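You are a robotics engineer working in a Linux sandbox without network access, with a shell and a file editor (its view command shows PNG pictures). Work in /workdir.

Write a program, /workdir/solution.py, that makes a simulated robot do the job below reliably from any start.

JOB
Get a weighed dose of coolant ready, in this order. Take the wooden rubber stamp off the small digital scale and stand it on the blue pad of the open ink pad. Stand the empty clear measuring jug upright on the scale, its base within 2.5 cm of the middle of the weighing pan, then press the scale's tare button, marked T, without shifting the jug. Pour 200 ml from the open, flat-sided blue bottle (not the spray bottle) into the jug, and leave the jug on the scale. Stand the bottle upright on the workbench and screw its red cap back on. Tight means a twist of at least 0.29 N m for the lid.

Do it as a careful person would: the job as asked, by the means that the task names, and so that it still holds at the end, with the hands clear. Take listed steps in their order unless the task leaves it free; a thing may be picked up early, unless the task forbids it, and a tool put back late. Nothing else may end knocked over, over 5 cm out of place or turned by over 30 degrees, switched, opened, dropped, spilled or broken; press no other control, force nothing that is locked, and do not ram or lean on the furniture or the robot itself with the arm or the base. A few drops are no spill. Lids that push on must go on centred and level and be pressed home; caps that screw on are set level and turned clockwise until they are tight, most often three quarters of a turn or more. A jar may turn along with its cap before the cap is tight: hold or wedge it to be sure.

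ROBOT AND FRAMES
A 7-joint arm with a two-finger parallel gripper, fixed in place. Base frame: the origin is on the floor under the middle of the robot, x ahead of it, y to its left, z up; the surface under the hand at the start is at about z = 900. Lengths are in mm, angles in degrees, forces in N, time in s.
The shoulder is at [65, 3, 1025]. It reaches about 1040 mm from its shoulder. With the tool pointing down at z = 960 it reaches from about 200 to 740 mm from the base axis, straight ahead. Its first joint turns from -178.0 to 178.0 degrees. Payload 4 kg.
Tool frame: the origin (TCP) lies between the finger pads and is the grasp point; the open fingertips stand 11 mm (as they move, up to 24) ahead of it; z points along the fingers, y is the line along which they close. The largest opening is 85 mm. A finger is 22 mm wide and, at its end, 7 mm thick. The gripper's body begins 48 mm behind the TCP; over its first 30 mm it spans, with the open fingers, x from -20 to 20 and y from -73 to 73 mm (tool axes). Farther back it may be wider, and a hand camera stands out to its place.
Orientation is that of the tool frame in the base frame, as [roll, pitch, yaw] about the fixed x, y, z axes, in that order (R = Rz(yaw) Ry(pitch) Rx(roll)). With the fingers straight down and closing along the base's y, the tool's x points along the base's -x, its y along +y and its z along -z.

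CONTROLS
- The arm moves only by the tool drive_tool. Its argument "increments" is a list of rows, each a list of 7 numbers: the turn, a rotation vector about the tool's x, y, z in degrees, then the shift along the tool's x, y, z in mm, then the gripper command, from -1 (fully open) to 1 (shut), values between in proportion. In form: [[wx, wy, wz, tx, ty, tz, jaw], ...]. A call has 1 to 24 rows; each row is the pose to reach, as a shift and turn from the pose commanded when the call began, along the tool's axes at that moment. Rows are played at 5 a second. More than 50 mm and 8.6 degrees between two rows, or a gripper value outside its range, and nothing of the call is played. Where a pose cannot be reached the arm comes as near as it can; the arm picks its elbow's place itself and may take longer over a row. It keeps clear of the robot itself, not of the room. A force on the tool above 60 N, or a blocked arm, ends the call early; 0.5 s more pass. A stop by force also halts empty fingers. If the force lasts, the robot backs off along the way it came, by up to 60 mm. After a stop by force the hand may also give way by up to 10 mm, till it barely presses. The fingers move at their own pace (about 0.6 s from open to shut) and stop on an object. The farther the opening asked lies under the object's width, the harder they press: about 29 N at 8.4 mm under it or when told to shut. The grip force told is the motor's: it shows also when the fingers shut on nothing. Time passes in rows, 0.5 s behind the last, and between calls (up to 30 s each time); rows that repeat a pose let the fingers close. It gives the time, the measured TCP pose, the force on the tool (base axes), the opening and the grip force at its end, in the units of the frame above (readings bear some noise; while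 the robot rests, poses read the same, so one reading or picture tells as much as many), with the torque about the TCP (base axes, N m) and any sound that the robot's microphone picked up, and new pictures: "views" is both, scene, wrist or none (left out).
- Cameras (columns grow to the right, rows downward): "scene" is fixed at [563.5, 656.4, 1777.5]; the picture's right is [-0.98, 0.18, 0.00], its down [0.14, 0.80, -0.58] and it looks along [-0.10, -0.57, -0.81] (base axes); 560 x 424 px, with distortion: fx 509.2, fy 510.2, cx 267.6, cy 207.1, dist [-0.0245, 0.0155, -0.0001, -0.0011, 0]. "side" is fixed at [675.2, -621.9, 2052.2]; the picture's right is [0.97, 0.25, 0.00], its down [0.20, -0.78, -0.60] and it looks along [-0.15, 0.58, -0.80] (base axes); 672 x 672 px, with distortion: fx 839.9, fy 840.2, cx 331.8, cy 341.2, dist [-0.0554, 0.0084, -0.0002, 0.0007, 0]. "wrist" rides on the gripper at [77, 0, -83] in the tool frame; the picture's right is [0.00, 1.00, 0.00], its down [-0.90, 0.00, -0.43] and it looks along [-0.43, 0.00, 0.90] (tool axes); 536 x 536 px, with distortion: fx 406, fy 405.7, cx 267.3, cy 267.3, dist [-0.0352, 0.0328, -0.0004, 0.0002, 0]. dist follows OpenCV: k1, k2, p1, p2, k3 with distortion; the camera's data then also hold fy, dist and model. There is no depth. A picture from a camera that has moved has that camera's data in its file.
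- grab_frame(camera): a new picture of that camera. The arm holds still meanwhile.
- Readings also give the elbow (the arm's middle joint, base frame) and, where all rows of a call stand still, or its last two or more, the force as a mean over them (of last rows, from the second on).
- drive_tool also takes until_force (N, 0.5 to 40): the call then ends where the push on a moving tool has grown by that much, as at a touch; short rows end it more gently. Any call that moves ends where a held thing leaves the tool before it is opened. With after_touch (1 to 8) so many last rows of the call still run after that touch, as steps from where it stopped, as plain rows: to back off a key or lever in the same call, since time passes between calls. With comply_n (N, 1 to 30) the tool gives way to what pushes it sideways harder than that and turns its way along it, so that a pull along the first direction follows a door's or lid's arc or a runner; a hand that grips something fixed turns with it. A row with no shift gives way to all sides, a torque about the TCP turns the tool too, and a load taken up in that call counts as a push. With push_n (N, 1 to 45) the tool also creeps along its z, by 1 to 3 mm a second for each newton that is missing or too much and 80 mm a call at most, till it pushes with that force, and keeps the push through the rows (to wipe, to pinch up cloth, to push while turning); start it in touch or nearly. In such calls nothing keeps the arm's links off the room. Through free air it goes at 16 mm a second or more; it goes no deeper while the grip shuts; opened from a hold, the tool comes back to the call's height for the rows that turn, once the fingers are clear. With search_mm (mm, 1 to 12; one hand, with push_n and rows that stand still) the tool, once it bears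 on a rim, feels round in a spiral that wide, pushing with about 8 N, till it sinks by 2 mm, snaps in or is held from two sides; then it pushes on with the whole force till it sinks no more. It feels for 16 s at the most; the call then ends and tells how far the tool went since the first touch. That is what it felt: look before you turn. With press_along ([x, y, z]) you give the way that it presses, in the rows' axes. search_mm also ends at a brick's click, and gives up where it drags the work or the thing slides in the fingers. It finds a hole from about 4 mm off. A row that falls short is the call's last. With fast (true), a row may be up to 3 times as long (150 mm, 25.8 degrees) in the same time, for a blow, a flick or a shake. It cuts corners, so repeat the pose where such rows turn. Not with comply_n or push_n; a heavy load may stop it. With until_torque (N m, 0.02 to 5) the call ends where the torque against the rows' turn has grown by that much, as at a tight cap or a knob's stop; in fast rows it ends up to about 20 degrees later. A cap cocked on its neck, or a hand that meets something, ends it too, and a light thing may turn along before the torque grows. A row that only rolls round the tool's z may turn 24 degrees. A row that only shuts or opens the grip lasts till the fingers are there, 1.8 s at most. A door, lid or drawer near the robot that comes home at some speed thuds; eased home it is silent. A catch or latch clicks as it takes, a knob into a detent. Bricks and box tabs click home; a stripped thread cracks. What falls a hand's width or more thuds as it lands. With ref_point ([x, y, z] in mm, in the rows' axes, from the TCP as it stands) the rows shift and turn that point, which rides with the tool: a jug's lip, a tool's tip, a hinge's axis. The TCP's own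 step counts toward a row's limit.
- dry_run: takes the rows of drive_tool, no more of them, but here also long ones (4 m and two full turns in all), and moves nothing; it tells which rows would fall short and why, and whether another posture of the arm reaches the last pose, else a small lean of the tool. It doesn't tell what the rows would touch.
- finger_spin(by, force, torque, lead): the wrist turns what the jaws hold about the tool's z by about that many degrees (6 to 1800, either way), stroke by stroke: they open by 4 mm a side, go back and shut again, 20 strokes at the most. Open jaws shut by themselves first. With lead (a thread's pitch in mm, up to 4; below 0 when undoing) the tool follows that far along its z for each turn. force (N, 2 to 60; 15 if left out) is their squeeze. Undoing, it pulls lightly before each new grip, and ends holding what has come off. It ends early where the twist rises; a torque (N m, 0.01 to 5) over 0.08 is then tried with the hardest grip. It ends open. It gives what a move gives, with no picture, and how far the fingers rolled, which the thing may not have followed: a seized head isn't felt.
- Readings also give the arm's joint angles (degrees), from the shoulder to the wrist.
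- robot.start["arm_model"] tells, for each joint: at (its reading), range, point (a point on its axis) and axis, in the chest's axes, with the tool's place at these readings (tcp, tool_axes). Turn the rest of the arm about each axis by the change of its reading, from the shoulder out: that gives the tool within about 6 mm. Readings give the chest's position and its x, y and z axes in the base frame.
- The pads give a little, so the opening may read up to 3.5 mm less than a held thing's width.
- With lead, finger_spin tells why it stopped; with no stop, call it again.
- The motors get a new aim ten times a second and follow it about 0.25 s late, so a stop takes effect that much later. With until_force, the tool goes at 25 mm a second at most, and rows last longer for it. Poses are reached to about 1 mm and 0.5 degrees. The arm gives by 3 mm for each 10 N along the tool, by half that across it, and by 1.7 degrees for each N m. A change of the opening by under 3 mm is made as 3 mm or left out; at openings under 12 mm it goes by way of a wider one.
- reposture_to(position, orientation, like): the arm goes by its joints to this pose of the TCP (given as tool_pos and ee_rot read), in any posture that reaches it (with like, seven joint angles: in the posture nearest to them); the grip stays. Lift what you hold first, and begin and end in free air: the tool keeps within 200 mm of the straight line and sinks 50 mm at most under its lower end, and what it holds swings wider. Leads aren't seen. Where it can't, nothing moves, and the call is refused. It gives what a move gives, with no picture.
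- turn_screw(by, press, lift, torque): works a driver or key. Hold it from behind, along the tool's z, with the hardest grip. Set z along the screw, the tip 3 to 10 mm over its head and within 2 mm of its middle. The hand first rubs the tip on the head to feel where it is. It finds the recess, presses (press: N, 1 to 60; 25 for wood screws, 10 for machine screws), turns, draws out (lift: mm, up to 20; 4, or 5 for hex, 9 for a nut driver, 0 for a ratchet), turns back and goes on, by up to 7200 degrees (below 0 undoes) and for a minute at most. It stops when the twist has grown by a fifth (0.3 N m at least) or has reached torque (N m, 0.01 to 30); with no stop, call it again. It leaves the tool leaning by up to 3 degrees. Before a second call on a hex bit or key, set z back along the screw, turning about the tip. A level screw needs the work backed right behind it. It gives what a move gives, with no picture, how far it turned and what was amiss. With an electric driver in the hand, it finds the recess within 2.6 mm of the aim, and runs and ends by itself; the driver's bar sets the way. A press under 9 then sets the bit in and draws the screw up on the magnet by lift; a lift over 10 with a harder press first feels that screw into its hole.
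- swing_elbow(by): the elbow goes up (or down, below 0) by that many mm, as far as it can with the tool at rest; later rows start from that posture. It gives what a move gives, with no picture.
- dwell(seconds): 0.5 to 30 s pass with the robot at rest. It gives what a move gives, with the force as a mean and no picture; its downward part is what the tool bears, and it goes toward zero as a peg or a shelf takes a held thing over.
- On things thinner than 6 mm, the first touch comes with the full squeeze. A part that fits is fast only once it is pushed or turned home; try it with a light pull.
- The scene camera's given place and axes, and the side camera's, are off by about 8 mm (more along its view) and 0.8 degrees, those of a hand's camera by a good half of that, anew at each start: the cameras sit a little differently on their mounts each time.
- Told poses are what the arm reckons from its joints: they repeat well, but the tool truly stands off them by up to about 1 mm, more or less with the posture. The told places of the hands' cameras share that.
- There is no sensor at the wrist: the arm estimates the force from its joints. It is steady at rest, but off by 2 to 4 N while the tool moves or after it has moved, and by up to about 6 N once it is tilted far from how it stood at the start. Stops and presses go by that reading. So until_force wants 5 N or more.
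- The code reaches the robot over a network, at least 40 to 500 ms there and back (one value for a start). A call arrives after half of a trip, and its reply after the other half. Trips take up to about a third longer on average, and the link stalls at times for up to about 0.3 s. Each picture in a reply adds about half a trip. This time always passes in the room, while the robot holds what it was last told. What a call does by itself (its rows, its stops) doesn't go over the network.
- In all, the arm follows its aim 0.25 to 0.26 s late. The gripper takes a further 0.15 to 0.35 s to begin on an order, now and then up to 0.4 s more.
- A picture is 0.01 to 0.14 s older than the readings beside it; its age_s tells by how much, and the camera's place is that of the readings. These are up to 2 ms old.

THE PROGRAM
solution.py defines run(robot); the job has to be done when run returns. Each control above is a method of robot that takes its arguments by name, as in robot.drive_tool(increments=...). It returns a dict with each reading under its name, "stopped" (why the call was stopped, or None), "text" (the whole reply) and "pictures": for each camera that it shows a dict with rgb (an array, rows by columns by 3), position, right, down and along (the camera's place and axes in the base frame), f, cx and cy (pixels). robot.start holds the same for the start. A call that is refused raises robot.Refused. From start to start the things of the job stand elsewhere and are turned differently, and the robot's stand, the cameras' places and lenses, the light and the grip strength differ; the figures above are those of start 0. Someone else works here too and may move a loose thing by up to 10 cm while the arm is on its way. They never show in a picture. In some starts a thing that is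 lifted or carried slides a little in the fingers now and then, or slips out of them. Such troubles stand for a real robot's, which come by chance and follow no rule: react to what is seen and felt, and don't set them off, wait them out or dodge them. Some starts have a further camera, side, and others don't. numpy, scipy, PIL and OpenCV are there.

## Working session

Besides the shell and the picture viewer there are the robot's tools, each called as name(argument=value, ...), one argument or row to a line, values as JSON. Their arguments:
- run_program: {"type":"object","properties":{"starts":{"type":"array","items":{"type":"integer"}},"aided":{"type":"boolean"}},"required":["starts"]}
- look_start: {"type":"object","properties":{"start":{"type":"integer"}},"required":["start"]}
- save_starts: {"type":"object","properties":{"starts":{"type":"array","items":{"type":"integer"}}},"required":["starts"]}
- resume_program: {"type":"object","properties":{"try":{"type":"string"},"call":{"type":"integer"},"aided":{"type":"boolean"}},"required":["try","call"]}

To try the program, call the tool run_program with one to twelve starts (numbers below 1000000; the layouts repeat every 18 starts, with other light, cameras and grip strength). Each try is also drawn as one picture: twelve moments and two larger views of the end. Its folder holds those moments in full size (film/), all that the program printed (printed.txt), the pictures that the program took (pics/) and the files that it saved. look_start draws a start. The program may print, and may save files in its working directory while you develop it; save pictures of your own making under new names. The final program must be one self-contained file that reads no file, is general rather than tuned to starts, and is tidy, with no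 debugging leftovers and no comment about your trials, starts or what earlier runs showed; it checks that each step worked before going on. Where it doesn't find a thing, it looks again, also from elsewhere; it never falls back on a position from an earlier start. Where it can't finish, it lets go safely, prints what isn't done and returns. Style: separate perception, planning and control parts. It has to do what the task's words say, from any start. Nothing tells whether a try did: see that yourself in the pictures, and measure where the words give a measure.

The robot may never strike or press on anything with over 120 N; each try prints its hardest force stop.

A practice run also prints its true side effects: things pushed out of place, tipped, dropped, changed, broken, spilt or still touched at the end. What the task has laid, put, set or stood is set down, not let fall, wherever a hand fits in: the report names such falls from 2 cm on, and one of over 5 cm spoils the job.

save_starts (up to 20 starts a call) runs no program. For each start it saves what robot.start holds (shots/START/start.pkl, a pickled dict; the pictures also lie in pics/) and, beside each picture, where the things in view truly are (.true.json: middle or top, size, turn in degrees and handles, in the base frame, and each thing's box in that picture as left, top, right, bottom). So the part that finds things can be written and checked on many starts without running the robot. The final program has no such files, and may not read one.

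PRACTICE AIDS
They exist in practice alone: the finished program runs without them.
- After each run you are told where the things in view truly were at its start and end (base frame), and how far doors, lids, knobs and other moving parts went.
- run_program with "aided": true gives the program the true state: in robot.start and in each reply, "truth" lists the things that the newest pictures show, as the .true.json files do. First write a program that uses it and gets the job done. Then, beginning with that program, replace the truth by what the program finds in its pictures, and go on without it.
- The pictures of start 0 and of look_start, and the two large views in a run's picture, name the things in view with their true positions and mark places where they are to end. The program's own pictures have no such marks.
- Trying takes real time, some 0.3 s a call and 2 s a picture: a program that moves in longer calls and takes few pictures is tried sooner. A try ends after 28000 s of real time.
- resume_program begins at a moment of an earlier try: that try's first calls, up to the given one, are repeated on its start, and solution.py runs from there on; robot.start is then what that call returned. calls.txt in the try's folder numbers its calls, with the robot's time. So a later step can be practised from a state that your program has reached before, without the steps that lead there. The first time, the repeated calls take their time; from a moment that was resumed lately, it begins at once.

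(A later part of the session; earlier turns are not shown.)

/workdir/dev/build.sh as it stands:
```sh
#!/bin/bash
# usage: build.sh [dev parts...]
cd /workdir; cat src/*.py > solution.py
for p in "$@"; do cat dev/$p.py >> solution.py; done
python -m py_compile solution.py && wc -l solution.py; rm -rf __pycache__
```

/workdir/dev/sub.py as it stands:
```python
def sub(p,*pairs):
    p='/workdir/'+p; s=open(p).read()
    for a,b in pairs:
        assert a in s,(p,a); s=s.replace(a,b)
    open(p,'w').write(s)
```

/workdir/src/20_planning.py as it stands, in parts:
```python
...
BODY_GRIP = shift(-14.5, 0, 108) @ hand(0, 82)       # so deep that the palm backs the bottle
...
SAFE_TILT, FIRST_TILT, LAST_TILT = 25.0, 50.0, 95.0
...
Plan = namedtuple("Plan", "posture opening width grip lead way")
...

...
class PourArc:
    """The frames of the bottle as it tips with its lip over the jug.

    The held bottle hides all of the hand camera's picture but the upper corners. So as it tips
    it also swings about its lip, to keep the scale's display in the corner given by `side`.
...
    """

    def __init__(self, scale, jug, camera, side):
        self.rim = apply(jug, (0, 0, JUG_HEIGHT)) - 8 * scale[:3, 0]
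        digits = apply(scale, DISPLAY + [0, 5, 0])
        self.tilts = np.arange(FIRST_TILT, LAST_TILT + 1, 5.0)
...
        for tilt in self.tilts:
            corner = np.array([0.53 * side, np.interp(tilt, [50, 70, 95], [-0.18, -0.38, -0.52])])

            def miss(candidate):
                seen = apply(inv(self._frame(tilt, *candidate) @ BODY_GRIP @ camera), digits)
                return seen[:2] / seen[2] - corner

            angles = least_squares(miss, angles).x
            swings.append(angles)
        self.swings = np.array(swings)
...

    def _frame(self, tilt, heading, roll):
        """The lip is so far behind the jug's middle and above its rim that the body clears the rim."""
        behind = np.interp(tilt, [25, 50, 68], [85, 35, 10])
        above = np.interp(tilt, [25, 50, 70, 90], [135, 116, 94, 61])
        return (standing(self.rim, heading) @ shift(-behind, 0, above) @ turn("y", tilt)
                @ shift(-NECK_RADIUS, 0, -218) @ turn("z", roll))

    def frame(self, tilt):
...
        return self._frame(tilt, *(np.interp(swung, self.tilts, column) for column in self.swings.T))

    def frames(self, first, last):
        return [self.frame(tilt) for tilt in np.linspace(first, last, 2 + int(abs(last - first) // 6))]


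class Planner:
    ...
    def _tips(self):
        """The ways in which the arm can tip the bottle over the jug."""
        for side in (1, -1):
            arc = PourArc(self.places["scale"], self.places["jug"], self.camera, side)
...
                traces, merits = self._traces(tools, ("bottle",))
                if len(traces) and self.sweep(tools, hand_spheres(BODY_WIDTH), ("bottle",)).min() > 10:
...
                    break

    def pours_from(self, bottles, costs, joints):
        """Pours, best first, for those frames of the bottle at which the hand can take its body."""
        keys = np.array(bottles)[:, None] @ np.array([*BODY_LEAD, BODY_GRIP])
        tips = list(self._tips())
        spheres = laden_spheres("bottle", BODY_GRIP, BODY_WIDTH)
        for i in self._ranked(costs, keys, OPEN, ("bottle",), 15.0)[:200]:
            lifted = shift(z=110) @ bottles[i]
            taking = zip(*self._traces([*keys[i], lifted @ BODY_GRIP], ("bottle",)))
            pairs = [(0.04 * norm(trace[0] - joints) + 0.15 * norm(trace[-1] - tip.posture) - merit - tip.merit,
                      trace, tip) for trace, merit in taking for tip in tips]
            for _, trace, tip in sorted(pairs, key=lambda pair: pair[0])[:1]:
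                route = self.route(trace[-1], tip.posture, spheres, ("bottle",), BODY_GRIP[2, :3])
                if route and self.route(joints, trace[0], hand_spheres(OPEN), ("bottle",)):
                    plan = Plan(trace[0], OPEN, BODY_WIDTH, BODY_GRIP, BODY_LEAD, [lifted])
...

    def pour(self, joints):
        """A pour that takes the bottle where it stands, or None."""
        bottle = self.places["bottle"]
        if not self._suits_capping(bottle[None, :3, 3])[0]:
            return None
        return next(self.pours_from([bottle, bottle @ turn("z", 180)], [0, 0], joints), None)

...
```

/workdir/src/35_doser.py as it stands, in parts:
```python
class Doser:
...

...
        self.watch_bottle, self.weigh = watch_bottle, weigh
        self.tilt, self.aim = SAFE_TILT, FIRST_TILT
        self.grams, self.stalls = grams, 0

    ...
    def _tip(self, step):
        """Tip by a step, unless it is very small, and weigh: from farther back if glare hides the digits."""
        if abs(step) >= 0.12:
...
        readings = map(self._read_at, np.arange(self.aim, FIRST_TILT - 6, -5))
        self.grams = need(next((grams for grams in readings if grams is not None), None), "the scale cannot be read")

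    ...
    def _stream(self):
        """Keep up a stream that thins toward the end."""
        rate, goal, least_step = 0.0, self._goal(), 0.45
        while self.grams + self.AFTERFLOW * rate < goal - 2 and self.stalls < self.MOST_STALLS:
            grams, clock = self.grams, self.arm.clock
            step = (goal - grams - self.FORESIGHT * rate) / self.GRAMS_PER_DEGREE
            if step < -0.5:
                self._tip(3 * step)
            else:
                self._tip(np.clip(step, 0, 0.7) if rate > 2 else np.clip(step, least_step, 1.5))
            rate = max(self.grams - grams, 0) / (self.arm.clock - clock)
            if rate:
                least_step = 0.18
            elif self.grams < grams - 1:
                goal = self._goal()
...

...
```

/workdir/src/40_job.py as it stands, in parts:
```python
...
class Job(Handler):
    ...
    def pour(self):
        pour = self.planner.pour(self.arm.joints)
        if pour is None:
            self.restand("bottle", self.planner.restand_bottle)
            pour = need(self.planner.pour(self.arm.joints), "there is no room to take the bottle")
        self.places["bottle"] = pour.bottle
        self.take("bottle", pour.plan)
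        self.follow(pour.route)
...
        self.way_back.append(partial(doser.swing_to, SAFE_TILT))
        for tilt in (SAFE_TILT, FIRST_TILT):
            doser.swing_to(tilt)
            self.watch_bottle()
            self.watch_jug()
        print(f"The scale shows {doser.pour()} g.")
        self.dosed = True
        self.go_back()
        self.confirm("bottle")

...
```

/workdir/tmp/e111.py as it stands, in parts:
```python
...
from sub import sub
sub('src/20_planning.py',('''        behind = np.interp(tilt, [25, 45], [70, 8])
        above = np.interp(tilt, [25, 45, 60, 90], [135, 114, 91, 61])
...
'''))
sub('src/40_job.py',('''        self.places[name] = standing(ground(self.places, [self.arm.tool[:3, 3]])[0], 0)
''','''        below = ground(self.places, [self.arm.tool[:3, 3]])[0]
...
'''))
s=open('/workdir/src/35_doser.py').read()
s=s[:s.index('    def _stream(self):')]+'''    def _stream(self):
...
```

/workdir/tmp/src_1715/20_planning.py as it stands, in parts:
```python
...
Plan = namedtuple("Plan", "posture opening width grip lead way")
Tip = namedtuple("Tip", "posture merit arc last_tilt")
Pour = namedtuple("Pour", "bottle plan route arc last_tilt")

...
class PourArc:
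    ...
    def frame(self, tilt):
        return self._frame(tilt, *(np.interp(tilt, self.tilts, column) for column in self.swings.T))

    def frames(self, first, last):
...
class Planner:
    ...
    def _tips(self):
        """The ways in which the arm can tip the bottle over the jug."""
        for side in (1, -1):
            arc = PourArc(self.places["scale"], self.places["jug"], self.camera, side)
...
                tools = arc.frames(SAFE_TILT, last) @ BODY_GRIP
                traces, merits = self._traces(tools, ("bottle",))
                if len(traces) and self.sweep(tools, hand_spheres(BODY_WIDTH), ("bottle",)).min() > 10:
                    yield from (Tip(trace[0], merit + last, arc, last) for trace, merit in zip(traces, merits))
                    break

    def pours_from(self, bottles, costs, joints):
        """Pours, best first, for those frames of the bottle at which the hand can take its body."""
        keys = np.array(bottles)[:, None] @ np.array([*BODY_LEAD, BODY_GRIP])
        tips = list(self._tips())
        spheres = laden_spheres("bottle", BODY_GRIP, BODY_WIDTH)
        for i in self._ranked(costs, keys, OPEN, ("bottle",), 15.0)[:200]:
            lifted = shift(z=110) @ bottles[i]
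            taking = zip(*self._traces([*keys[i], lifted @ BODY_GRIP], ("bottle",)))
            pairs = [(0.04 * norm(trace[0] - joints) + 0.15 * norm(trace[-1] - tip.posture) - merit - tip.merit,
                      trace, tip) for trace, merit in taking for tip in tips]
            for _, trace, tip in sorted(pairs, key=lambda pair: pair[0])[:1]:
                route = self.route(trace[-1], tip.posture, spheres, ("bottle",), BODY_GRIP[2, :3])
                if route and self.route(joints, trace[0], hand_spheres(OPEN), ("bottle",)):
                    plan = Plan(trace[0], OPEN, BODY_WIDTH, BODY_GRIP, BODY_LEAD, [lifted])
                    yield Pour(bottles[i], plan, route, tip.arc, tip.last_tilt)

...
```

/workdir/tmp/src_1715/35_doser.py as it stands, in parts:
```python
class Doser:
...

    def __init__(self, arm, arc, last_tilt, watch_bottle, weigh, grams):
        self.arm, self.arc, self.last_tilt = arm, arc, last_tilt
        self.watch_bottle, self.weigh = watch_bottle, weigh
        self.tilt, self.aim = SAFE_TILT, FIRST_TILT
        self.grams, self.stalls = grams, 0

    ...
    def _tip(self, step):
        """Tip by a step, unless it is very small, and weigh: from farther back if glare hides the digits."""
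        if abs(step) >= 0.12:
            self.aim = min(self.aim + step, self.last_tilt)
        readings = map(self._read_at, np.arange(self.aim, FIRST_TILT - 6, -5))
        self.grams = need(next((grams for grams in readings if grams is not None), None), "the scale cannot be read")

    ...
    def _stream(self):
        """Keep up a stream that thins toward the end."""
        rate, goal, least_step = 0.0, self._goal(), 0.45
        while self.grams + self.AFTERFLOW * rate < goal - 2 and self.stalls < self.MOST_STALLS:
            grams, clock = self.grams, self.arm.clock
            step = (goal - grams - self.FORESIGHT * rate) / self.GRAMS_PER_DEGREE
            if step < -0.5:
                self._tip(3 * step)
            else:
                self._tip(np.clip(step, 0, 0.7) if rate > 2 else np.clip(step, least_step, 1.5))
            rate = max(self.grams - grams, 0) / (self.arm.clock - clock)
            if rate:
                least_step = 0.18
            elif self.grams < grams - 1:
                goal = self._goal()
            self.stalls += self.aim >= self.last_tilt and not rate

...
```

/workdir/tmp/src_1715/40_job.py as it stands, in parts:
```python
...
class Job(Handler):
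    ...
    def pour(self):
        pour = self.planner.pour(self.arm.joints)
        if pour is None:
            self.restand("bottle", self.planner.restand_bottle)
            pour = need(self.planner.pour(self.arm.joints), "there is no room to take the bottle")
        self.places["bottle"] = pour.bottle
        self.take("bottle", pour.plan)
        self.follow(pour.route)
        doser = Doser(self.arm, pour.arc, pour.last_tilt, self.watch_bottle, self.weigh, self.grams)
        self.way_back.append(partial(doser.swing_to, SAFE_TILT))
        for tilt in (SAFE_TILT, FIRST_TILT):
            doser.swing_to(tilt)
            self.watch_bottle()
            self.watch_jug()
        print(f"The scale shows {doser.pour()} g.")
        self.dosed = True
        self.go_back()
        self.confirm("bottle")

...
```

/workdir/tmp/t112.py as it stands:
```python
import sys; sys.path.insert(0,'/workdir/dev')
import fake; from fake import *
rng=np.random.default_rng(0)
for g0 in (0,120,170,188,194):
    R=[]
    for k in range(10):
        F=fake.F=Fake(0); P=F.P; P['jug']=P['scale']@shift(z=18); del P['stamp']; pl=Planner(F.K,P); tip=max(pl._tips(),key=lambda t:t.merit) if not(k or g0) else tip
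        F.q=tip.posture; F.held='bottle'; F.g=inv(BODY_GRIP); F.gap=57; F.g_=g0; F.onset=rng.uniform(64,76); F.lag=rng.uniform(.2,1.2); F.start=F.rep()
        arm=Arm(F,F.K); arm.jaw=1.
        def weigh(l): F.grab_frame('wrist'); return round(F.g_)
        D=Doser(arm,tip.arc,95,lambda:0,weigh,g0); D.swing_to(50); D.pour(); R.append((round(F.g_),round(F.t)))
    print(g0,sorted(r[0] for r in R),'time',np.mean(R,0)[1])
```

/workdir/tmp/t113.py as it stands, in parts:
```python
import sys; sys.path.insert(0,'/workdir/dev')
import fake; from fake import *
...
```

```bash
cd /workdir && diff -rq src tmp/src_1715; cat > tmp/e114.py <<'EOF'
import sys; sys.path.insert(0,'/workdir/dev')
from sub import sub
sub('src/20_planning.py',('''    it also swings about its lip, to keep the scale's display in the corner given by `side`.
''','''    it also swings about its lip, to keep the scale's display in the corner given by `side`.
    Where the wrist cannot follow that past the tilt `apex`, the bottle swings back as it tips on.
'''),('''        self.swings = np.array(swings)
''','''        self.swings = np.array(swings)
        self.apex = self.last_tilt = LAST_TILT
'''),('''        return self._frame(tilt, *(np.interp(tilt, self.tilts, column) for column in self.swings.T))
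''','''        swung = min(tilt, 3 * self.apex - 2 * tilt)
        return self._frame(tilt, *(np.interp(swung, self.tilts, column) for column in self.swings.T))
'''),('''            for last in np.arange(LAST_TILT, 82, -1):
                tools = arc.frames(SAFE_TILT, last) @ BODY_GRIP
''','''            for apex in np.arange(LAST_TILT, 78, -2):
                arc.apex, arc.last_tilt = apex, min(apex + 8, LAST_TILT)
                tools = (arc.frames(SAFE_TILT, apex) + arc.frames(apex, arc.last_tilt)) @ BODY_GRIP
'''),('Tip(trace[0], merit + last, arc, last)','Tip(trace[0], merit + apex, arc)'),
('"posture merit arc last_tilt"','"posture merit arc"'),('"bottle plan route arc last_tilt"','"bottle plan route arc"'),
('tip.arc, tip.last_tilt)','tip.arc)'))
sub('src/35_doser.py',('arm, arc, last_tilt, watch_bottle','arm, arc, watch_bottle'),('self.arm, self.arc, self.last_tilt = arm, arc, last_tilt','self.arm, self.arc = arm, arc'),
('step, self.last_tilt)','step, self.arc.last_tilt)'),('>= self.last_tilt and','>= self.arc.last_tilt and'))
sub('src/40_job.py',('pour.arc, pour.last_tilt, ','pour.arc, '))
EOF
python tmp/e114.py && dev/build.sh && python dev/lint.py && grep -n "last_tilt" solution.py && dev/fakeall.sh
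```

```text
1969 solution.py
[]
925:        self.apex = self.last_tilt = LAST_TILT
1281:                arc.apex, arc.last_tilt = apex, min(apex + 8, LAST_TILT)
1282:                tools = (arc.frames(SAFE_TILT, apex) + arc.frames(apex, arc.last_tilt)) @ BODY_GRIP
1486:            self.aim = min(self.aim + step, self.arc.last_tilt)
1509:            self.stalls += self.aim >= self.arc.last_tilt and not rate
Setback: 'Pour' object has no attribute 'last_tilt'.
Setback: 'Pour' object has no attribute 'last_tilt'.
Setback: 'Pour' object has no attribute 'last_tilt'.
Setback: 'Pour' object has no attribute 'last_tilt'.
Setback: 'Pour' object has no attribute 'last_tilt'.
Setback: 'Pour' object has no attribute 'last_tilt'.
Setback: 'Pour' object has no attribute 'last_tilt'.
Setback: 'Pour' object has no attribute 'last_tilt'.
Not done: pour the dose and stand the bottle on the bench.
Not done: screw the cap on.
Not done: tighten the cap.
Not done: check the result.
== 0 time 137 worst (27, 'arm', 0, 113) ['restand bottle'] {} 0 cpu 2
Setback: 'Pour' object has no attribute 'last_tilt'.
Setback: 'Pour' object has no attribute 'last_tilt'.
Setback: 'Pour' object has no attribute 'last_tilt'.
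Setback: 'Pour' object has no attribute 'last_tilt'.
Setback: 'Pour' object has no attribute 'last_tilt'.
Setback: 'Pour' object has no attribute 'last_tilt'.
Setback: 'Pour' object has no attribute 'last_tilt'.
Setback: 'Pour' object has no attribute 'last_tilt'.
Not done: pour the dose and stand the bottle on the bench.
Not done: screw the cap on.
Not done: tighten the cap.
Not done: check the result.
== 1 time 143 worst (24, 'arm', 13, 26) ['restand bottle'] {} 0 cpu 2
Setback: 'Pour' object has no attribute 'last_tilt'.
Setback: 'Pour' object has no attribute 'last_tilt'.
Setback: 'Pour' object has no attribute 'last_tilt'.
Setback: 'Pour' object has no attribute 'last_tilt'.
Setback: 'Pour' object has no attribute 'last_tilt'.
Setback: 'Pour' object has no attribute 'last_tilt'.
Setback: 'Pour' object has no attribute 'last_tilt'.
Setback: 'Pour' object has no attribute 'last_tilt'.
Not done: pour the dose and stand the bottle on the bench.
Not done: screw the cap on.
Not done: tighten the cap.
Not done: check the result.
== 2 time 110 worst (19, 'arm', 1, 22) [] {} 0 cpu 2
Setback: 'Pour' object has no attribute 'last_tilt'.
Setback: 'Pour' object has no attribute 'last_tilt'.
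Setback: 'Pour' object has no attribute 'last_tilt'.
Setback: 'Pour' object has no attribute 'last_tilt'.
Setback: 'Pour' object has no attribute 'last_tilt'.
Setback: 'Pour' object has no attribute 'last_tilt'.
Setback: 'Pour' object has no attribute 'last_tilt'.
Setback: 'Pour' object has no attribute 'last_tilt'.
Not done: pour the dose and stand the bottle on the bench.
Not done: screw the cap on.
Not done: tighten the cap.
Not done: check the result.
== 3 time 155 worst (-14, 'arm', 0, 0) ['restand bottle', 'restand bottle'] {} 0 cpu 26
Setback: 'Pour' object has no attribute 'last_tilt'.
Setback: 'Pour' object has no attribute 'last_tilt'.
Setback: 'Pour' object has no attribute 'last_tilt'.
Setback: 'Pour' object has no attribute 'last_tilt'.
Setback: 'Pour' object has no attribute 'last_tilt'.
Setback: 'Pour' object has no attribute 'last_tilt'.
Setback: 'Pour' object has no attribute 'last_tilt'.
Setback: 'Pour' object has no attribute 'last_tilt'.
Not done: pour the dose and stand the bottle on the bench.
Not done: screw the cap on.
Not done: tighten the cap.
Not done: check the result.
== 4 time 153 worst (30, 'arm', 17, 24) ['restand bottle', 'restand bottle'] {} 0 cpu 11
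Setback: 'Pour' object has no attribute 'last_tilt'.
Setback: 'Pour' object has no attribute 'last_tilt'.
Setback: 'Pour' object has no attribute 'last_tilt'.
Setback: 'Pour' object has no attribute 'last_tilt'.
Setback: 'Pour' object has no attribute 'last_tilt'.
Setback: 'Pour' object has no attribute 'last_tilt'.
Setback: 'Pour' object has no attribute 'last_tilt'.
Setback: 'Pour' object has no attribute 'last_tilt'.
Not done: pour the dose and stand the bottle on the bench.
Not done: screw the cap on.
Not done: tighten the cap.
Not done: check the result.
== 5 time 124 worst (18, 'arm', 10, 35) [] {} 0 cpu 18
Setback: 'Pour' object has no attribute 'last_tilt'.
Setback: 'Pour' object has no attribute 'last_tilt'.
Setback: 'Pour' object has no attribute 'last_tilt'.
Setback: 'Pour' object has no attribute 'last_tilt'.
Setback: 'Pour' object has no attribute 'last_tilt'.
Setback: 'Pour' object has no attribute 'last_tilt'.
Setback: 'Pour' object has no attribute 'last_tilt'.
Setback: 'Pour' object has no attribute 'last_tilt'.
Not done: pour the dose and stand the bottle on the bench.
Not done: screw the cap on.
Not done: tighten the cap.
Not done: check the result.
== 6 time 134 worst (21, 'arm', 6, 23) ['restand bottle'] {} 0 cpu 7
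Setback: 'Pour' object has no attribute 'last_tilt'.
Setback: 'Pour' object has no attribute 'last_tilt'.
Setback: 'Pour' object has no attribute 'last_tilt'.
Setback: 'Pour' object has no attribute 'last_tilt'.
Setback: 'Pour' object has no attribute 'last_tilt'.
Setback: 'Pour' object has no attribute 'last_tilt'.
Setback: 'Pour' object has no attribute 'last_tilt'.
Setback: 'Pour' object has no attribute 'last_tilt'.
Not done: pour the dose and stand the bottle on the bench.
Not done: screw the cap on.
Not done: tighten the cap.
Not done: check the result.
== 7 time 143 worst (30, 'arm', 0, 103) ['restand bottle'] {} 0 cpu 16
Setback: 'Pour' object has no attribute 'last_tilt'.
Setback: 'Pour' object has no attribute 'last_tilt'.
Setback: 'Pour' object has no attribute 'last_tilt'.
Setback: 'Pour' object has no attribute 'last_tilt'.
Setback: 'Pour' object has no attribute 'last_tilt'.
Setback: 'Pour' object has no attribute 'last_tilt'.
Setback: 'Pour' object has no attribute 'last_tilt'.
Setback: 'Pour' object has no attribute 'last_tilt'.
Not done: pour the dose and stand the bottle on the bench.
Not done: screw the cap on.
Not done: tighten the cap.
Not done: check the result.
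== 8 time 151 worst (21, 'arm', 6, 24) ['restand bottle', 'restand bottle'] {} 0 cpu 18
Setback: there is no room to take the bottle.
Setback: 'Pour' object has no attribute 'last_tilt'.
Setback: 'Pour' object has no attribute 'last_tilt'.
Setback: 'Pour' object has no attribute 'last_tilt'.
Setback: 'Pour' object has no attribute 'last_tilt'.
Setback: 'Pour' object has no attribute 'last_tilt'.
Setback: 'Pour' object has no attribute 'last_tilt'.
Setback: 'Pour' object has no attribute 'last_tilt'.
Not done: pour the dose and stand the bottle on the bench.
Not done: screw the cap on.
Not done: tighten the cap.
Not done: check the result.
== 9 time 176 worst (-25, 'arm', 0, 0) ['restand bottle', 'restand bottle', 'restand bottle'] {} 0 cpu 54
Setback: 'Pour' object has no attribute 'last_tilt'.
Setback: 'Pour' object has no attribute 'last_tilt'.
Setback: 'Pour' object has no attribute 'last_tilt'.
Setback: 'Pour' object has no attribute 'last_tilt'.
Setback: 'Pour' object has no attribute 'last_tilt'.
Setback: 'Pour' object has no attribute 'last_tilt'.
Setback: 'Pour' object has no attribute 'last_tilt'.
Setback: 'Pour' object has no attribute 'last_tilt'.
Not done: pour the dose and stand the bottle on the bench.
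Not done: screw the cap on.
Not done: tighten the cap.
Not done: check the result.
== 10 time 147 worst (20, 'arm', 29, 122) ['restand bottle'] {} 0 cpu 16
Setback: 'Pour' object has no attribute 'last_tilt'.
Setback: 'Pour' object has no attribute 'last_tilt'.
Setback: 'Pour' object has no attribute 'last_tilt'.
Setback: 'Pour' object has no attribute 'last_tilt'.
Setback: 'Pour' object has no attribute 'last_tilt'.
Setback: 'Pour' object has no attribute 'last_tilt'.
Setback: 'Pour' object has no attribute 'last_tilt'.
Setback: 'Pour' object has no attribute 'last_tilt'.
Not done: pour the dose and stand the bottle on the bench.
Not done: screw the cap on.
Not done: tighten the cap.
Not done: check the result.
== 11 time 133 worst (30, 'arm', 0, 29) ['restand bottle'] {} 0 cpu 10
Setback: 'Pour' object has no attribute 'last_tilt'.
Setback: 'Pour' object has no attribute 'last_tilt'.
Setback: 'Pour' object has no attribute 'last_tilt'.
Setback: 'Pour' object has no attribute 'last_tilt'.
Setback: 'Pour' object has no attribute 'last_tilt'.
Setback: 'Pour' object has no attribute 'last_tilt'.
Setback: 'Pour' object has no attribute 'last_tilt'.
Setback: 'Pour' object has no attribute 'last_tilt'.
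Not done: pour the dose and stand the bottle on the bench.
Not done: screw the cap on.
Not done: tighten the cap.
Not done: check the result.
== 12 time 144 worst (29, 'arm', 2, 38) ['restand bottle'] {} 0 cpu 18
Setback: there is no room to take the bottle.
Setback: 'Pour' object has no attribute 'last_tilt'.
Setback: 'Pour' object has no attribute 'last_tilt'.
Setback: 'Pour' object has no attribute 'last_tilt'.
Setback: 'Pour' object has no attribute 'last_tilt'.
Setback: 'Pour' object has no attribute 'last_tilt'.
Setback: 'Pour' object has no attribute 'last_tilt'.
Setback: 'Pour' object has no attribute 'last_tilt'.
Not done: pour the dose and stand the bottle on the bench.
Not done: screw the cap on.
Not done: tighten the cap.
Not done: check the result.
== 13 time 144 worst (29, 'arm', 0, 49) ['restand bottle'] {} 0 cpu 25
Setback: 'Pour' object has no attribute 'last_tilt'.
Setback: 'Pour' object has no attribute 'last_tilt'.
Setback: 'Pour' object has no attribute 'last_tilt'.
Setback: 'Pour' object has no attribute 'last_tilt'.
Setback: 'Pour' object has no attribute 'last_tilt'.
Setback: 'Pour' object has no attribute 'last_tilt'.
Setback: 'Pour' object has no attribute 'last_tilt'.
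Setback: 'Pour' object has no attribute 'last_tilt'.
Not done: pour the dose and stand the bottle on the bench.
Not done: screw the cap on.
Not done: tighten the cap.
Not done: check the result.
== 14 time 141 worst (22, 'arm', 16, 28) ['restand bottle'] {} 0 cpu 19
Setback: 'Pour' object has no attribute 'last_tilt'.
Setback: 'Pour' object has no attribute 'last_tilt'.
Setback: 'Pour' object has no attribute 'last_tilt'.
Setback: 'Pour' object has no attribute 'last_tilt'.
Setback: 'Pour' object has no attribute 'last_tilt'.
Setback: 'Pour' object has no attribute 'last_tilt'.
Setback: 'Pour' object has no attribute 'last_tilt'.
Setback: 'Pour' object has no attribute 'last_tilt'.
Not done: pour the dose and stand the bottle on the bench.
Not done: screw the cap on.
Not done: tighten the cap.
Not done: check the result.
== 15 time 156 worst (31, 'arm', 25, 33) ['restand bottle', 'restand bottle'] {} 0 cpu 24
Setback: 'Pour' object has no attribute 'last_tilt'.
Setback: 'Pour' object has no attribute 'last_tilt'.
Setback: 'Pour' object has no attribute 'last_tilt'.
Setback: 'Pour' object has no attribute 'last_tilt'.
Setback: 'Pour' object has no attribute 'last_tilt'.
Setback: 'Pour' object has no attribute 'last_tilt'.
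Setback: 'Pour' object has no attribute 'last_tilt'.
Setback: 'Pour' object has no attribute 'last_tilt'.
Not done: pour the dose and stand the bottle on the bench.
Not done: screw the cap on.
Not done: tighten the cap.
Not done: check the result.
== 16 time 139 worst (18, 'arm', 27, 42) ['restand bottle'] {} 0 cpu 2
Setback: 'Pour' object has no attribute 'last_tilt'.
Setback: 'Pour' object has no attribute 'last_tilt'.
Setback: 'Pour' object has no attribute 'last_tilt'.
Setback: 'Pour' object has no attribute 'last_tilt'.
Setback: 'Pour' object has no attribute 'last_tilt'.
Setback: 'Pour' object has no attribute 'last_tilt'.
Setback: 'Pour' object has no attribute 'last_tilt'.
Setback: 'Pour' object has no attribute 'last_tilt'.
Not done: pour the dose and stand the bottle on the bench.
Not done: screw the cap on.
Not done: tighten the cap.
Not done: check the result.
== 17 time 167 worst (31, 'arm', 25, 28) ['restand bottle', 'restand bottle'] {} 0 cpu 19
```

```bash
cd /workdir; ls; grep -n "last_tilt" -r src dev tmp/t112.py | head -30; cat dev/fakeall.sh; wc -l src/*.py
```

```text
dev
pics
runs
shots
solution.py
src
start0
tmp
src/35_doser.py:38:            self.aim = min(self.aim + step, self.arc.last_tilt)
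src/35_doser.py:61:            self.stalls += self.aim >= self.arc.last_tilt and not rate
src/20_planning.py:216:        self.apex = self.last_tilt = LAST_TILT
src/20_planning.py:572:                arc.apex, arc.last_tilt = apex, min(apex + 8, LAST_TILT)
src/20_planning.py:573:                tools = (arc.frames(SAFE_TILT, apex) + arc.frames(apex, arc.last_tilt)) @ BODY_GRIP
dev/fake.py:79:        if p: notes.append((int(p.arc.swings[4,1]),int(p.last_tilt)))
dev/tplan.py:27:    if r: b=inv(P['scale'])@r.bottle; out.append(f'{b[:2,3]} {yaw_of(b):.0f} side {r.side} last {r.last_tilt} R{len(r.route)}')
#!/bin/bash
cd /workdir; (python dev/fake.py 0 1 2 3 4 5 6 7 8 > tmp/f1.txt 2>&1 & python dev/fake.py 9 10 11 12 13 14 15 16 17 > tmp/f2.txt 2>&1; wait); cat tmp/f1.txt tmp/f2.txt | grep -v "shows 20[0-9]" | cut -c1-200
   161 src/00_head.py
   483 src/10_perception.py
    65 src/15_display.py
   619 src/20_planning.py
   120 src/30_control.py
    79 src/35_doser.py
   442 src/40_job.py
  1969 total
```

```bash
cd /workdir; sed -i 's/int(p.last_tilt)/int(p.arc.last_tilt)/' dev/fake.py; dev/build.sh; time dev/fakeall.sh | uniq | head -80
```

```text
1969 solution.py
== 0 time 352 worst (19, 'arm', 0, 247) ['restand bottle', (14, 95)] {'bottle': 110, 'cap': 292} 0 cpu 1
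== 1 time 355 worst (24, 'arm', 13, 26) ['restand bottle', (14, 95)] {'bottle': 110, 'cap': 373} 0 cpu 1
== 2 time 327 worst (19, 'arm', 1, 22) [(14, 95)] {'bottle': 110, 'cap': 300} 0 cpu 2
== 3 time 368 worst (-14, 'arm', 0, 0) ['restand bottle', (-14, 95)] {'bottle': 260, 'cap': 313} 0 cpu 4
== 4 time 359 worst (30, 'arm', 17, 24) ['restand bottle', (14, 95)] {'bottle': 243, 'cap': 308} 0 cpu 1
== 5 time 361 worst (18, 'arm', 10, 35) [(14, 93)] {'bottle': 226, 'cap': 300} 0 cpu 2
== 6 time 364 worst (21, 'arm', 6, 23) ['restand bottle', (14, 95)] {'bottle': 223, 'cap': 297} 0 cpu 1
== 7 time 363 worst (24, 'arm', 16, 266) ['restand bottle', (-14, 95)] {'bottle': 234, 'cap': 296} 0 cpu 3
== 8 time 362 worst (21, 'arm', 6, 24) ['restand bottle', (14, 95)] {'bottle': 224, 'cap': 514} 0 cpu 2
Setback: there is no room to take the bottle.
== 9 time 391 worst (-25, 'arm', 0, 0) ['restand bottle', 'restand bottle', (-14, 95)] {'bottle': 331, 'cap': 264} 0 cpu 21
== 10 time 366 worst (20, 'arm', 29, 122) ['restand bottle', (14, 95)] {'bottle': 126, 'cap': 330} 0 cpu 5
== 11 time 360 worst (30, 'arm', 0, 29) ['restand bottle', (14, 95)] {'bottle': 207, 'cap': 298} 0 cpu 2
== 12 time 366 worst (29, 'arm', 2, 38) ['restand bottle', (14, 95)] {'bottle': 183, 'cap': 290} 0 cpu 3
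Setback: there is no room to take the bottle.
== 13 time 379 worst (27, 'arm', 5, 147) ['restand bottle', (-14, 95)] {'bottle': 346, 'cap': 313} 0 cpu 9
== 14 time 375 worst (21, 'arm', 13, 242) ['restand bottle', (14, 95)] {'bottle': 231, 'cap': 303} 0 cpu 4
== 15 time 360 worst (29, 'hand', 29, 278) ['restand bottle', (14, 95)] {'bottle': 204, 'cap': 352} 0 cpu 3
== 16 time 349 worst (18, 'arm', 27, 42) ['restand bottle', (14, 95)] {'bottle': 110, 'cap': 294} 0 cpu 1
== 17 time 378 worst (29, 'hand', 29, 294) ['restand bottle', (14, 95)] {'bottle': 209, 'cap': 299} 0 cpu 3
real	0m52.753s
user	1m8.106s
sys	0m2.777s
```

```bash
cd /workdir; diff -u <(cat tmp/src_1410/*.py) <(cat src/*.py)
```

```text
--- /dev/fd/63	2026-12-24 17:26:12.483925786 +0000
+++ /dev/fd/62	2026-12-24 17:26:12.483925786 +0000
@@ -561,7 +561,7 @@
         return [Fit(score, frame, self._accepts(name, matcher, frame, score - margin)) for frame, score in fits]
 
     def _candidates(self, name, views, places, middle=(300, 0, BENCH), reach=850):
-        attitudes = [np.eye(4)] + (OTHER_ATTITUDES.get(name, []) if name in places else [])
+        attitudes = [turn("z", yaw_of(places[name])), *OTHER_ATTITUDES.get(name, [])] if name in places else [np.eye(4)]
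         fits = [fit for attitude in attitudes for fit in self._search(name, views, places, middle, reach, attitude)]
         return sorted(fits, key=lambda fit: -fit.score)
 
@@ -750,8 +750,8 @@
 KNOB_WIDTH, RIM_WIDTH, HANDLE_WIDTH, NECK_WIDTH, BODY_WIDTH, CAP_WIDTH = 31.5, 6.0, 9.0, 34.0, 57.0, 39.5
 
 Plan = namedtuple("Plan", "posture opening width grip lead way")
-Tip = namedtuple("Tip", "posture merit arc last_tilt")
-Pour = namedtuple("Pour", "bottle plan route arc last_tilt")
+Tip = namedtuple("Tip", "posture merit arc")
+Pour = namedtuple("Pour", "bottle plan route arc")
 
 
 class Kinematics:
@@ -904,13 +904,14 @@
 
     The held bottle hides all of the hand camera's picture but the upper corners. So as it tips
     it also swings about its lip, to keep the scale's display in the corner given by `side`.
+    Where the wrist cannot follow that past the tilt `apex`, the bottle swings back as it tips on.
     """
 
     def __init__(self, scale, jug, camera, side):
         self.rim = apply(jug, (0, 0, JUG_HEIGHT)) - 8 * scale[:3, 0]
         digits = apply(scale, DISPLAY + [0, 5, 0])
         self.tilts = np.arange(FIRST_TILT, LAST_TILT + 1, 5.0)
-        angles, swings = np.array([yaw_of(scale) - 110 * side, 15.0 * side]), []
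+        angles, swings = np.array([yaw_of(scale) - 90 * side, 15.0 * side]), []
         for tilt in self.tilts:
             corner = np.array([0.53 * side, np.interp(tilt, [50, 70, 95], [-0.18, -0.38, -0.52])])
 
@@ -921,15 +922,17 @@
             angles = least_squares(miss, angles).x
             swings.append(angles)
         self.swings = np.array(swings)
+        self.apex = self.last_tilt = LAST_TILT
 
     def _frame(self, tilt, heading, roll):
-        behind = np.interp(tilt, [25, 45], [70, 8])
-        above = np.interp(tilt, [25, 45, 60, 90], [135, 114, 91, 61])
+        """The lip is so far behind the jug's middle and above its rim that the body clears the rim."""
+        behind = np.interp(tilt, [25, 50, 68], [85, 35, 10])
+        above = np.interp(tilt, [25, 50, 70, 90], [135, 116, 94, 61])
         return (standing(self.rim, heading) @ shift(-behind, 0, above) @ turn("y", tilt)
                 @ shift(-NECK_RADIUS, 0, -218) @ turn("z", roll))
 
-    def frame(self, tilt, swung_as_at=None):
-        swung = max(tilt, 1.6 * FIRST_TILT - 0.6 * tilt - 3) if swung_as_at is None else swung_as_at
+    def frame(self, tilt):
+        swung = min(tilt, 3 * self.apex - 2 * tilt)
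         return self._frame(tilt, *(np.interp(swung, self.tilts, column) for column in self.swings.T))
 
     def frames(self, first, last):
@@ -1274,11 +1277,12 @@
         """The ways in which the arm can tip the bottle over the jug."""
         for side in (1, -1):
             arc = PourArc(self.places["scale"], self.places["jug"], self.camera, side)
-            for last in np.arange(LAST_TILT, 79, -3):
-                tools = arc.frames(SAFE_TILT, last) @ BODY_GRIP
+            for apex in np.arange(LAST_TILT, 78, -2):
+                arc.apex, arc.last_tilt = apex, min(apex + 8, LAST_TILT)
+                tools = (arc.frames(SAFE_TILT, apex) + arc.frames(apex, arc.last_tilt)) @ BODY_GRIP
                 traces, merits = self._traces(tools, ("bottle",))
                 if len(traces) and self.sweep(tools, hand_spheres(BODY_WIDTH), ("bottle",)).min() > 10:
-                    yield from (Tip(trace[0], merit + last, arc, last) for trace, merit in zip(traces, merits))
+                    yield from (Tip(trace[0], merit + apex, arc) for trace, merit in zip(traces, merits))
                     break
 
     def pours_from(self, bottles, costs, joints):
@@ -1295,7 +1299,7 @@
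                 route = self.route(trace[-1], tip.posture, spheres, ("bottle",), BODY_GRIP[2, :3])
                 if route and self.route(joints, trace[0], hand_spheres(OPEN), ("bottle",)):
                     plan = Plan(trace[0], OPEN, BODY_WIDTH, BODY_GRIP, BODY_LEAD, [lifted])
-                    yield Pour(bottles[i], plan, route, tip.arc, tip.last_tilt)
+                    yield Pour(bottles[i], plan, route, tip.arc)
 
     def pour(self, joints):
         """A pour that takes the bottle where it stands, or None."""
@@ -1450,12 +1454,13 @@
     FORESIGHT = 4.0             # for how long a stream is counted on to go on by itself
     AFTERFLOW = 0.6             # for how long the reading goes on rising, once the bottle is told back
     SETTLING = 0.025            # the share by which the scale overstates liquid that still moves
+    MOST_STALLS = 5             # readings without a gain, with the bottle tipped as far as the arm can
 
-    def __init__(self, arm, arc, last_tilt, watch_bottle, weigh, grams):
-        self.arm, self.arc, self.last_tilt = arm, arc, last_tilt
+    def __init__(self, arm, arc, watch_bottle, weigh, grams):
+        self.arm, self.arc = arm, arc
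         self.watch_bottle, self.weigh = watch_bottle, weigh
         self.tilt, self.aim = SAFE_TILT, FIRST_TILT
-        self.grams = grams
+        self.grams, self.stalls = grams, 0
 
     def swing_to(self, tilt):
         frames = self.arc.frames(self.tilt, tilt)[1:]
@@ -1478,7 +1483,7 @@
     def _tip(self, step):
         """Tip by a step, unless it is very small, and weigh: from farther back if glare hides the digits."""
         if abs(step) >= 0.12:
-            self.aim = min(self.aim + step, self.last_tilt)
+            self.aim = min(self.aim + step, self.arc.last_tilt)
         readings = map(self._read_at, np.arange(self.aim, FIRST_TILT - 6, -5))
         self.grams = need(next((grams for grams in readings if grams is not None), None), "the scale cannot be read")
 
@@ -1488,30 +1493,35 @@
 
     def _stream(self):
         """Keep up a stream that thins toward the end."""
-        rate, stalls, goal = 0.0, 0, self._goal()
-        while self.grams + self.AFTERFLOW * rate < goal - 2:
+        rate, goal, least_step = 0.0, self._goal(), 0.45
+        while self.grams + self.AFTERFLOW * rate < goal - 2 and self.stalls < self.MOST_STALLS:
             grams, clock = self.grams, self.arm.clock
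             step = (goal - grams - self.FORESIGHT * rate) / self.GRAMS_PER_DEGREE
             if step < -0.5:
                 self._tip(3 * step)
             else:
-                self._tip(np.clip(step, 0, 0.7) if rate > 2 else np.clip(step, 0.18, 1.5))
+                self._tip(np.clip(step, 0, 0.7) if rate > 2 else np.clip(step, least_step, 1.5))
             rate = max(self.grams - grams, 0) / (self.arm.clock - clock)
-            if self.grams < grams - 1:
+            if rate:
+                least_step = 0.18
+            elif self.grams < grams - 1:
                 goal = self._goal()
-            stalls += self.aim >= self.last_tilt and not rate
-            need(stalls < 5, "no more comes out of the bottle")
+            self.stalls += self.aim >= self.arc.last_tilt and not rate
+
+    def _is_short(self):
+        return self.grams < self.DOSE - self.SHORTFALL
 
     def pour(self):
         """Pour, let the reading settle, and top up if need be."""
-        for _ in range(4):
-            self._tip(0)
-            self._stream()
-            for step in (-5, -5, 0, 0):
-                self._tip(step)
-            if self.grams >= self.DOSE - self.SHORTFALL:
+        for resume in (0, 9, 9, 9):
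+            self._tip(resume)
+            if self._is_short():
+                self._stream()
+                for step in (-5, -5, 0, 0):
+                    self._tip(step)
+            if not self._is_short():
                 return self.grams
-            self._tip(9)
+            need(self.stalls < self.MOST_STALLS, "no more comes out of the bottle")
         raise Setback("the dose is still short")
 
 
@@ -1724,7 +1734,8 @@
     def give_up_hold(self):
         """Free the hand of a thing that has slipped out, though the fingers may have caught it anew."""
         name, plan = self.held
-        self.places[name] = standing(ground(self.places, [self.arm.tool[:3, 3]])[0], 0)
+        below = ground(self.places, [self.arm.tool[:3, 3]])[0]
+        self.places[name] = standing(below, yaw_of(self.arm.tool @ inv(plan.grip)))
         self.held = None
         self.way_back = [partial(self.arm.rise_to, self.arm.tool[2, 3] + 60), partial(self.arm.grip, plan.opening)]
         if self.arm.gap > 3:
@@ -1832,7 +1843,7 @@
         self.places["bottle"] = pour.bottle
         self.take("bottle", pour.plan)
         self.follow(pour.route)
-        doser = Doser(self.arm, pour.arc, pour.last_tilt, self.watch_bottle, self.weigh, self.grams)
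+        doser = Doser(self.arm, pour.arc, self.watch_bottle, self.weigh, self.grams)
         self.way_back.append(partial(doser.swing_to, SAFE_TILT))
         for tilt in (SAFE_TILT, FIRST_TILT):
             doser.swing_to(tilt)
```

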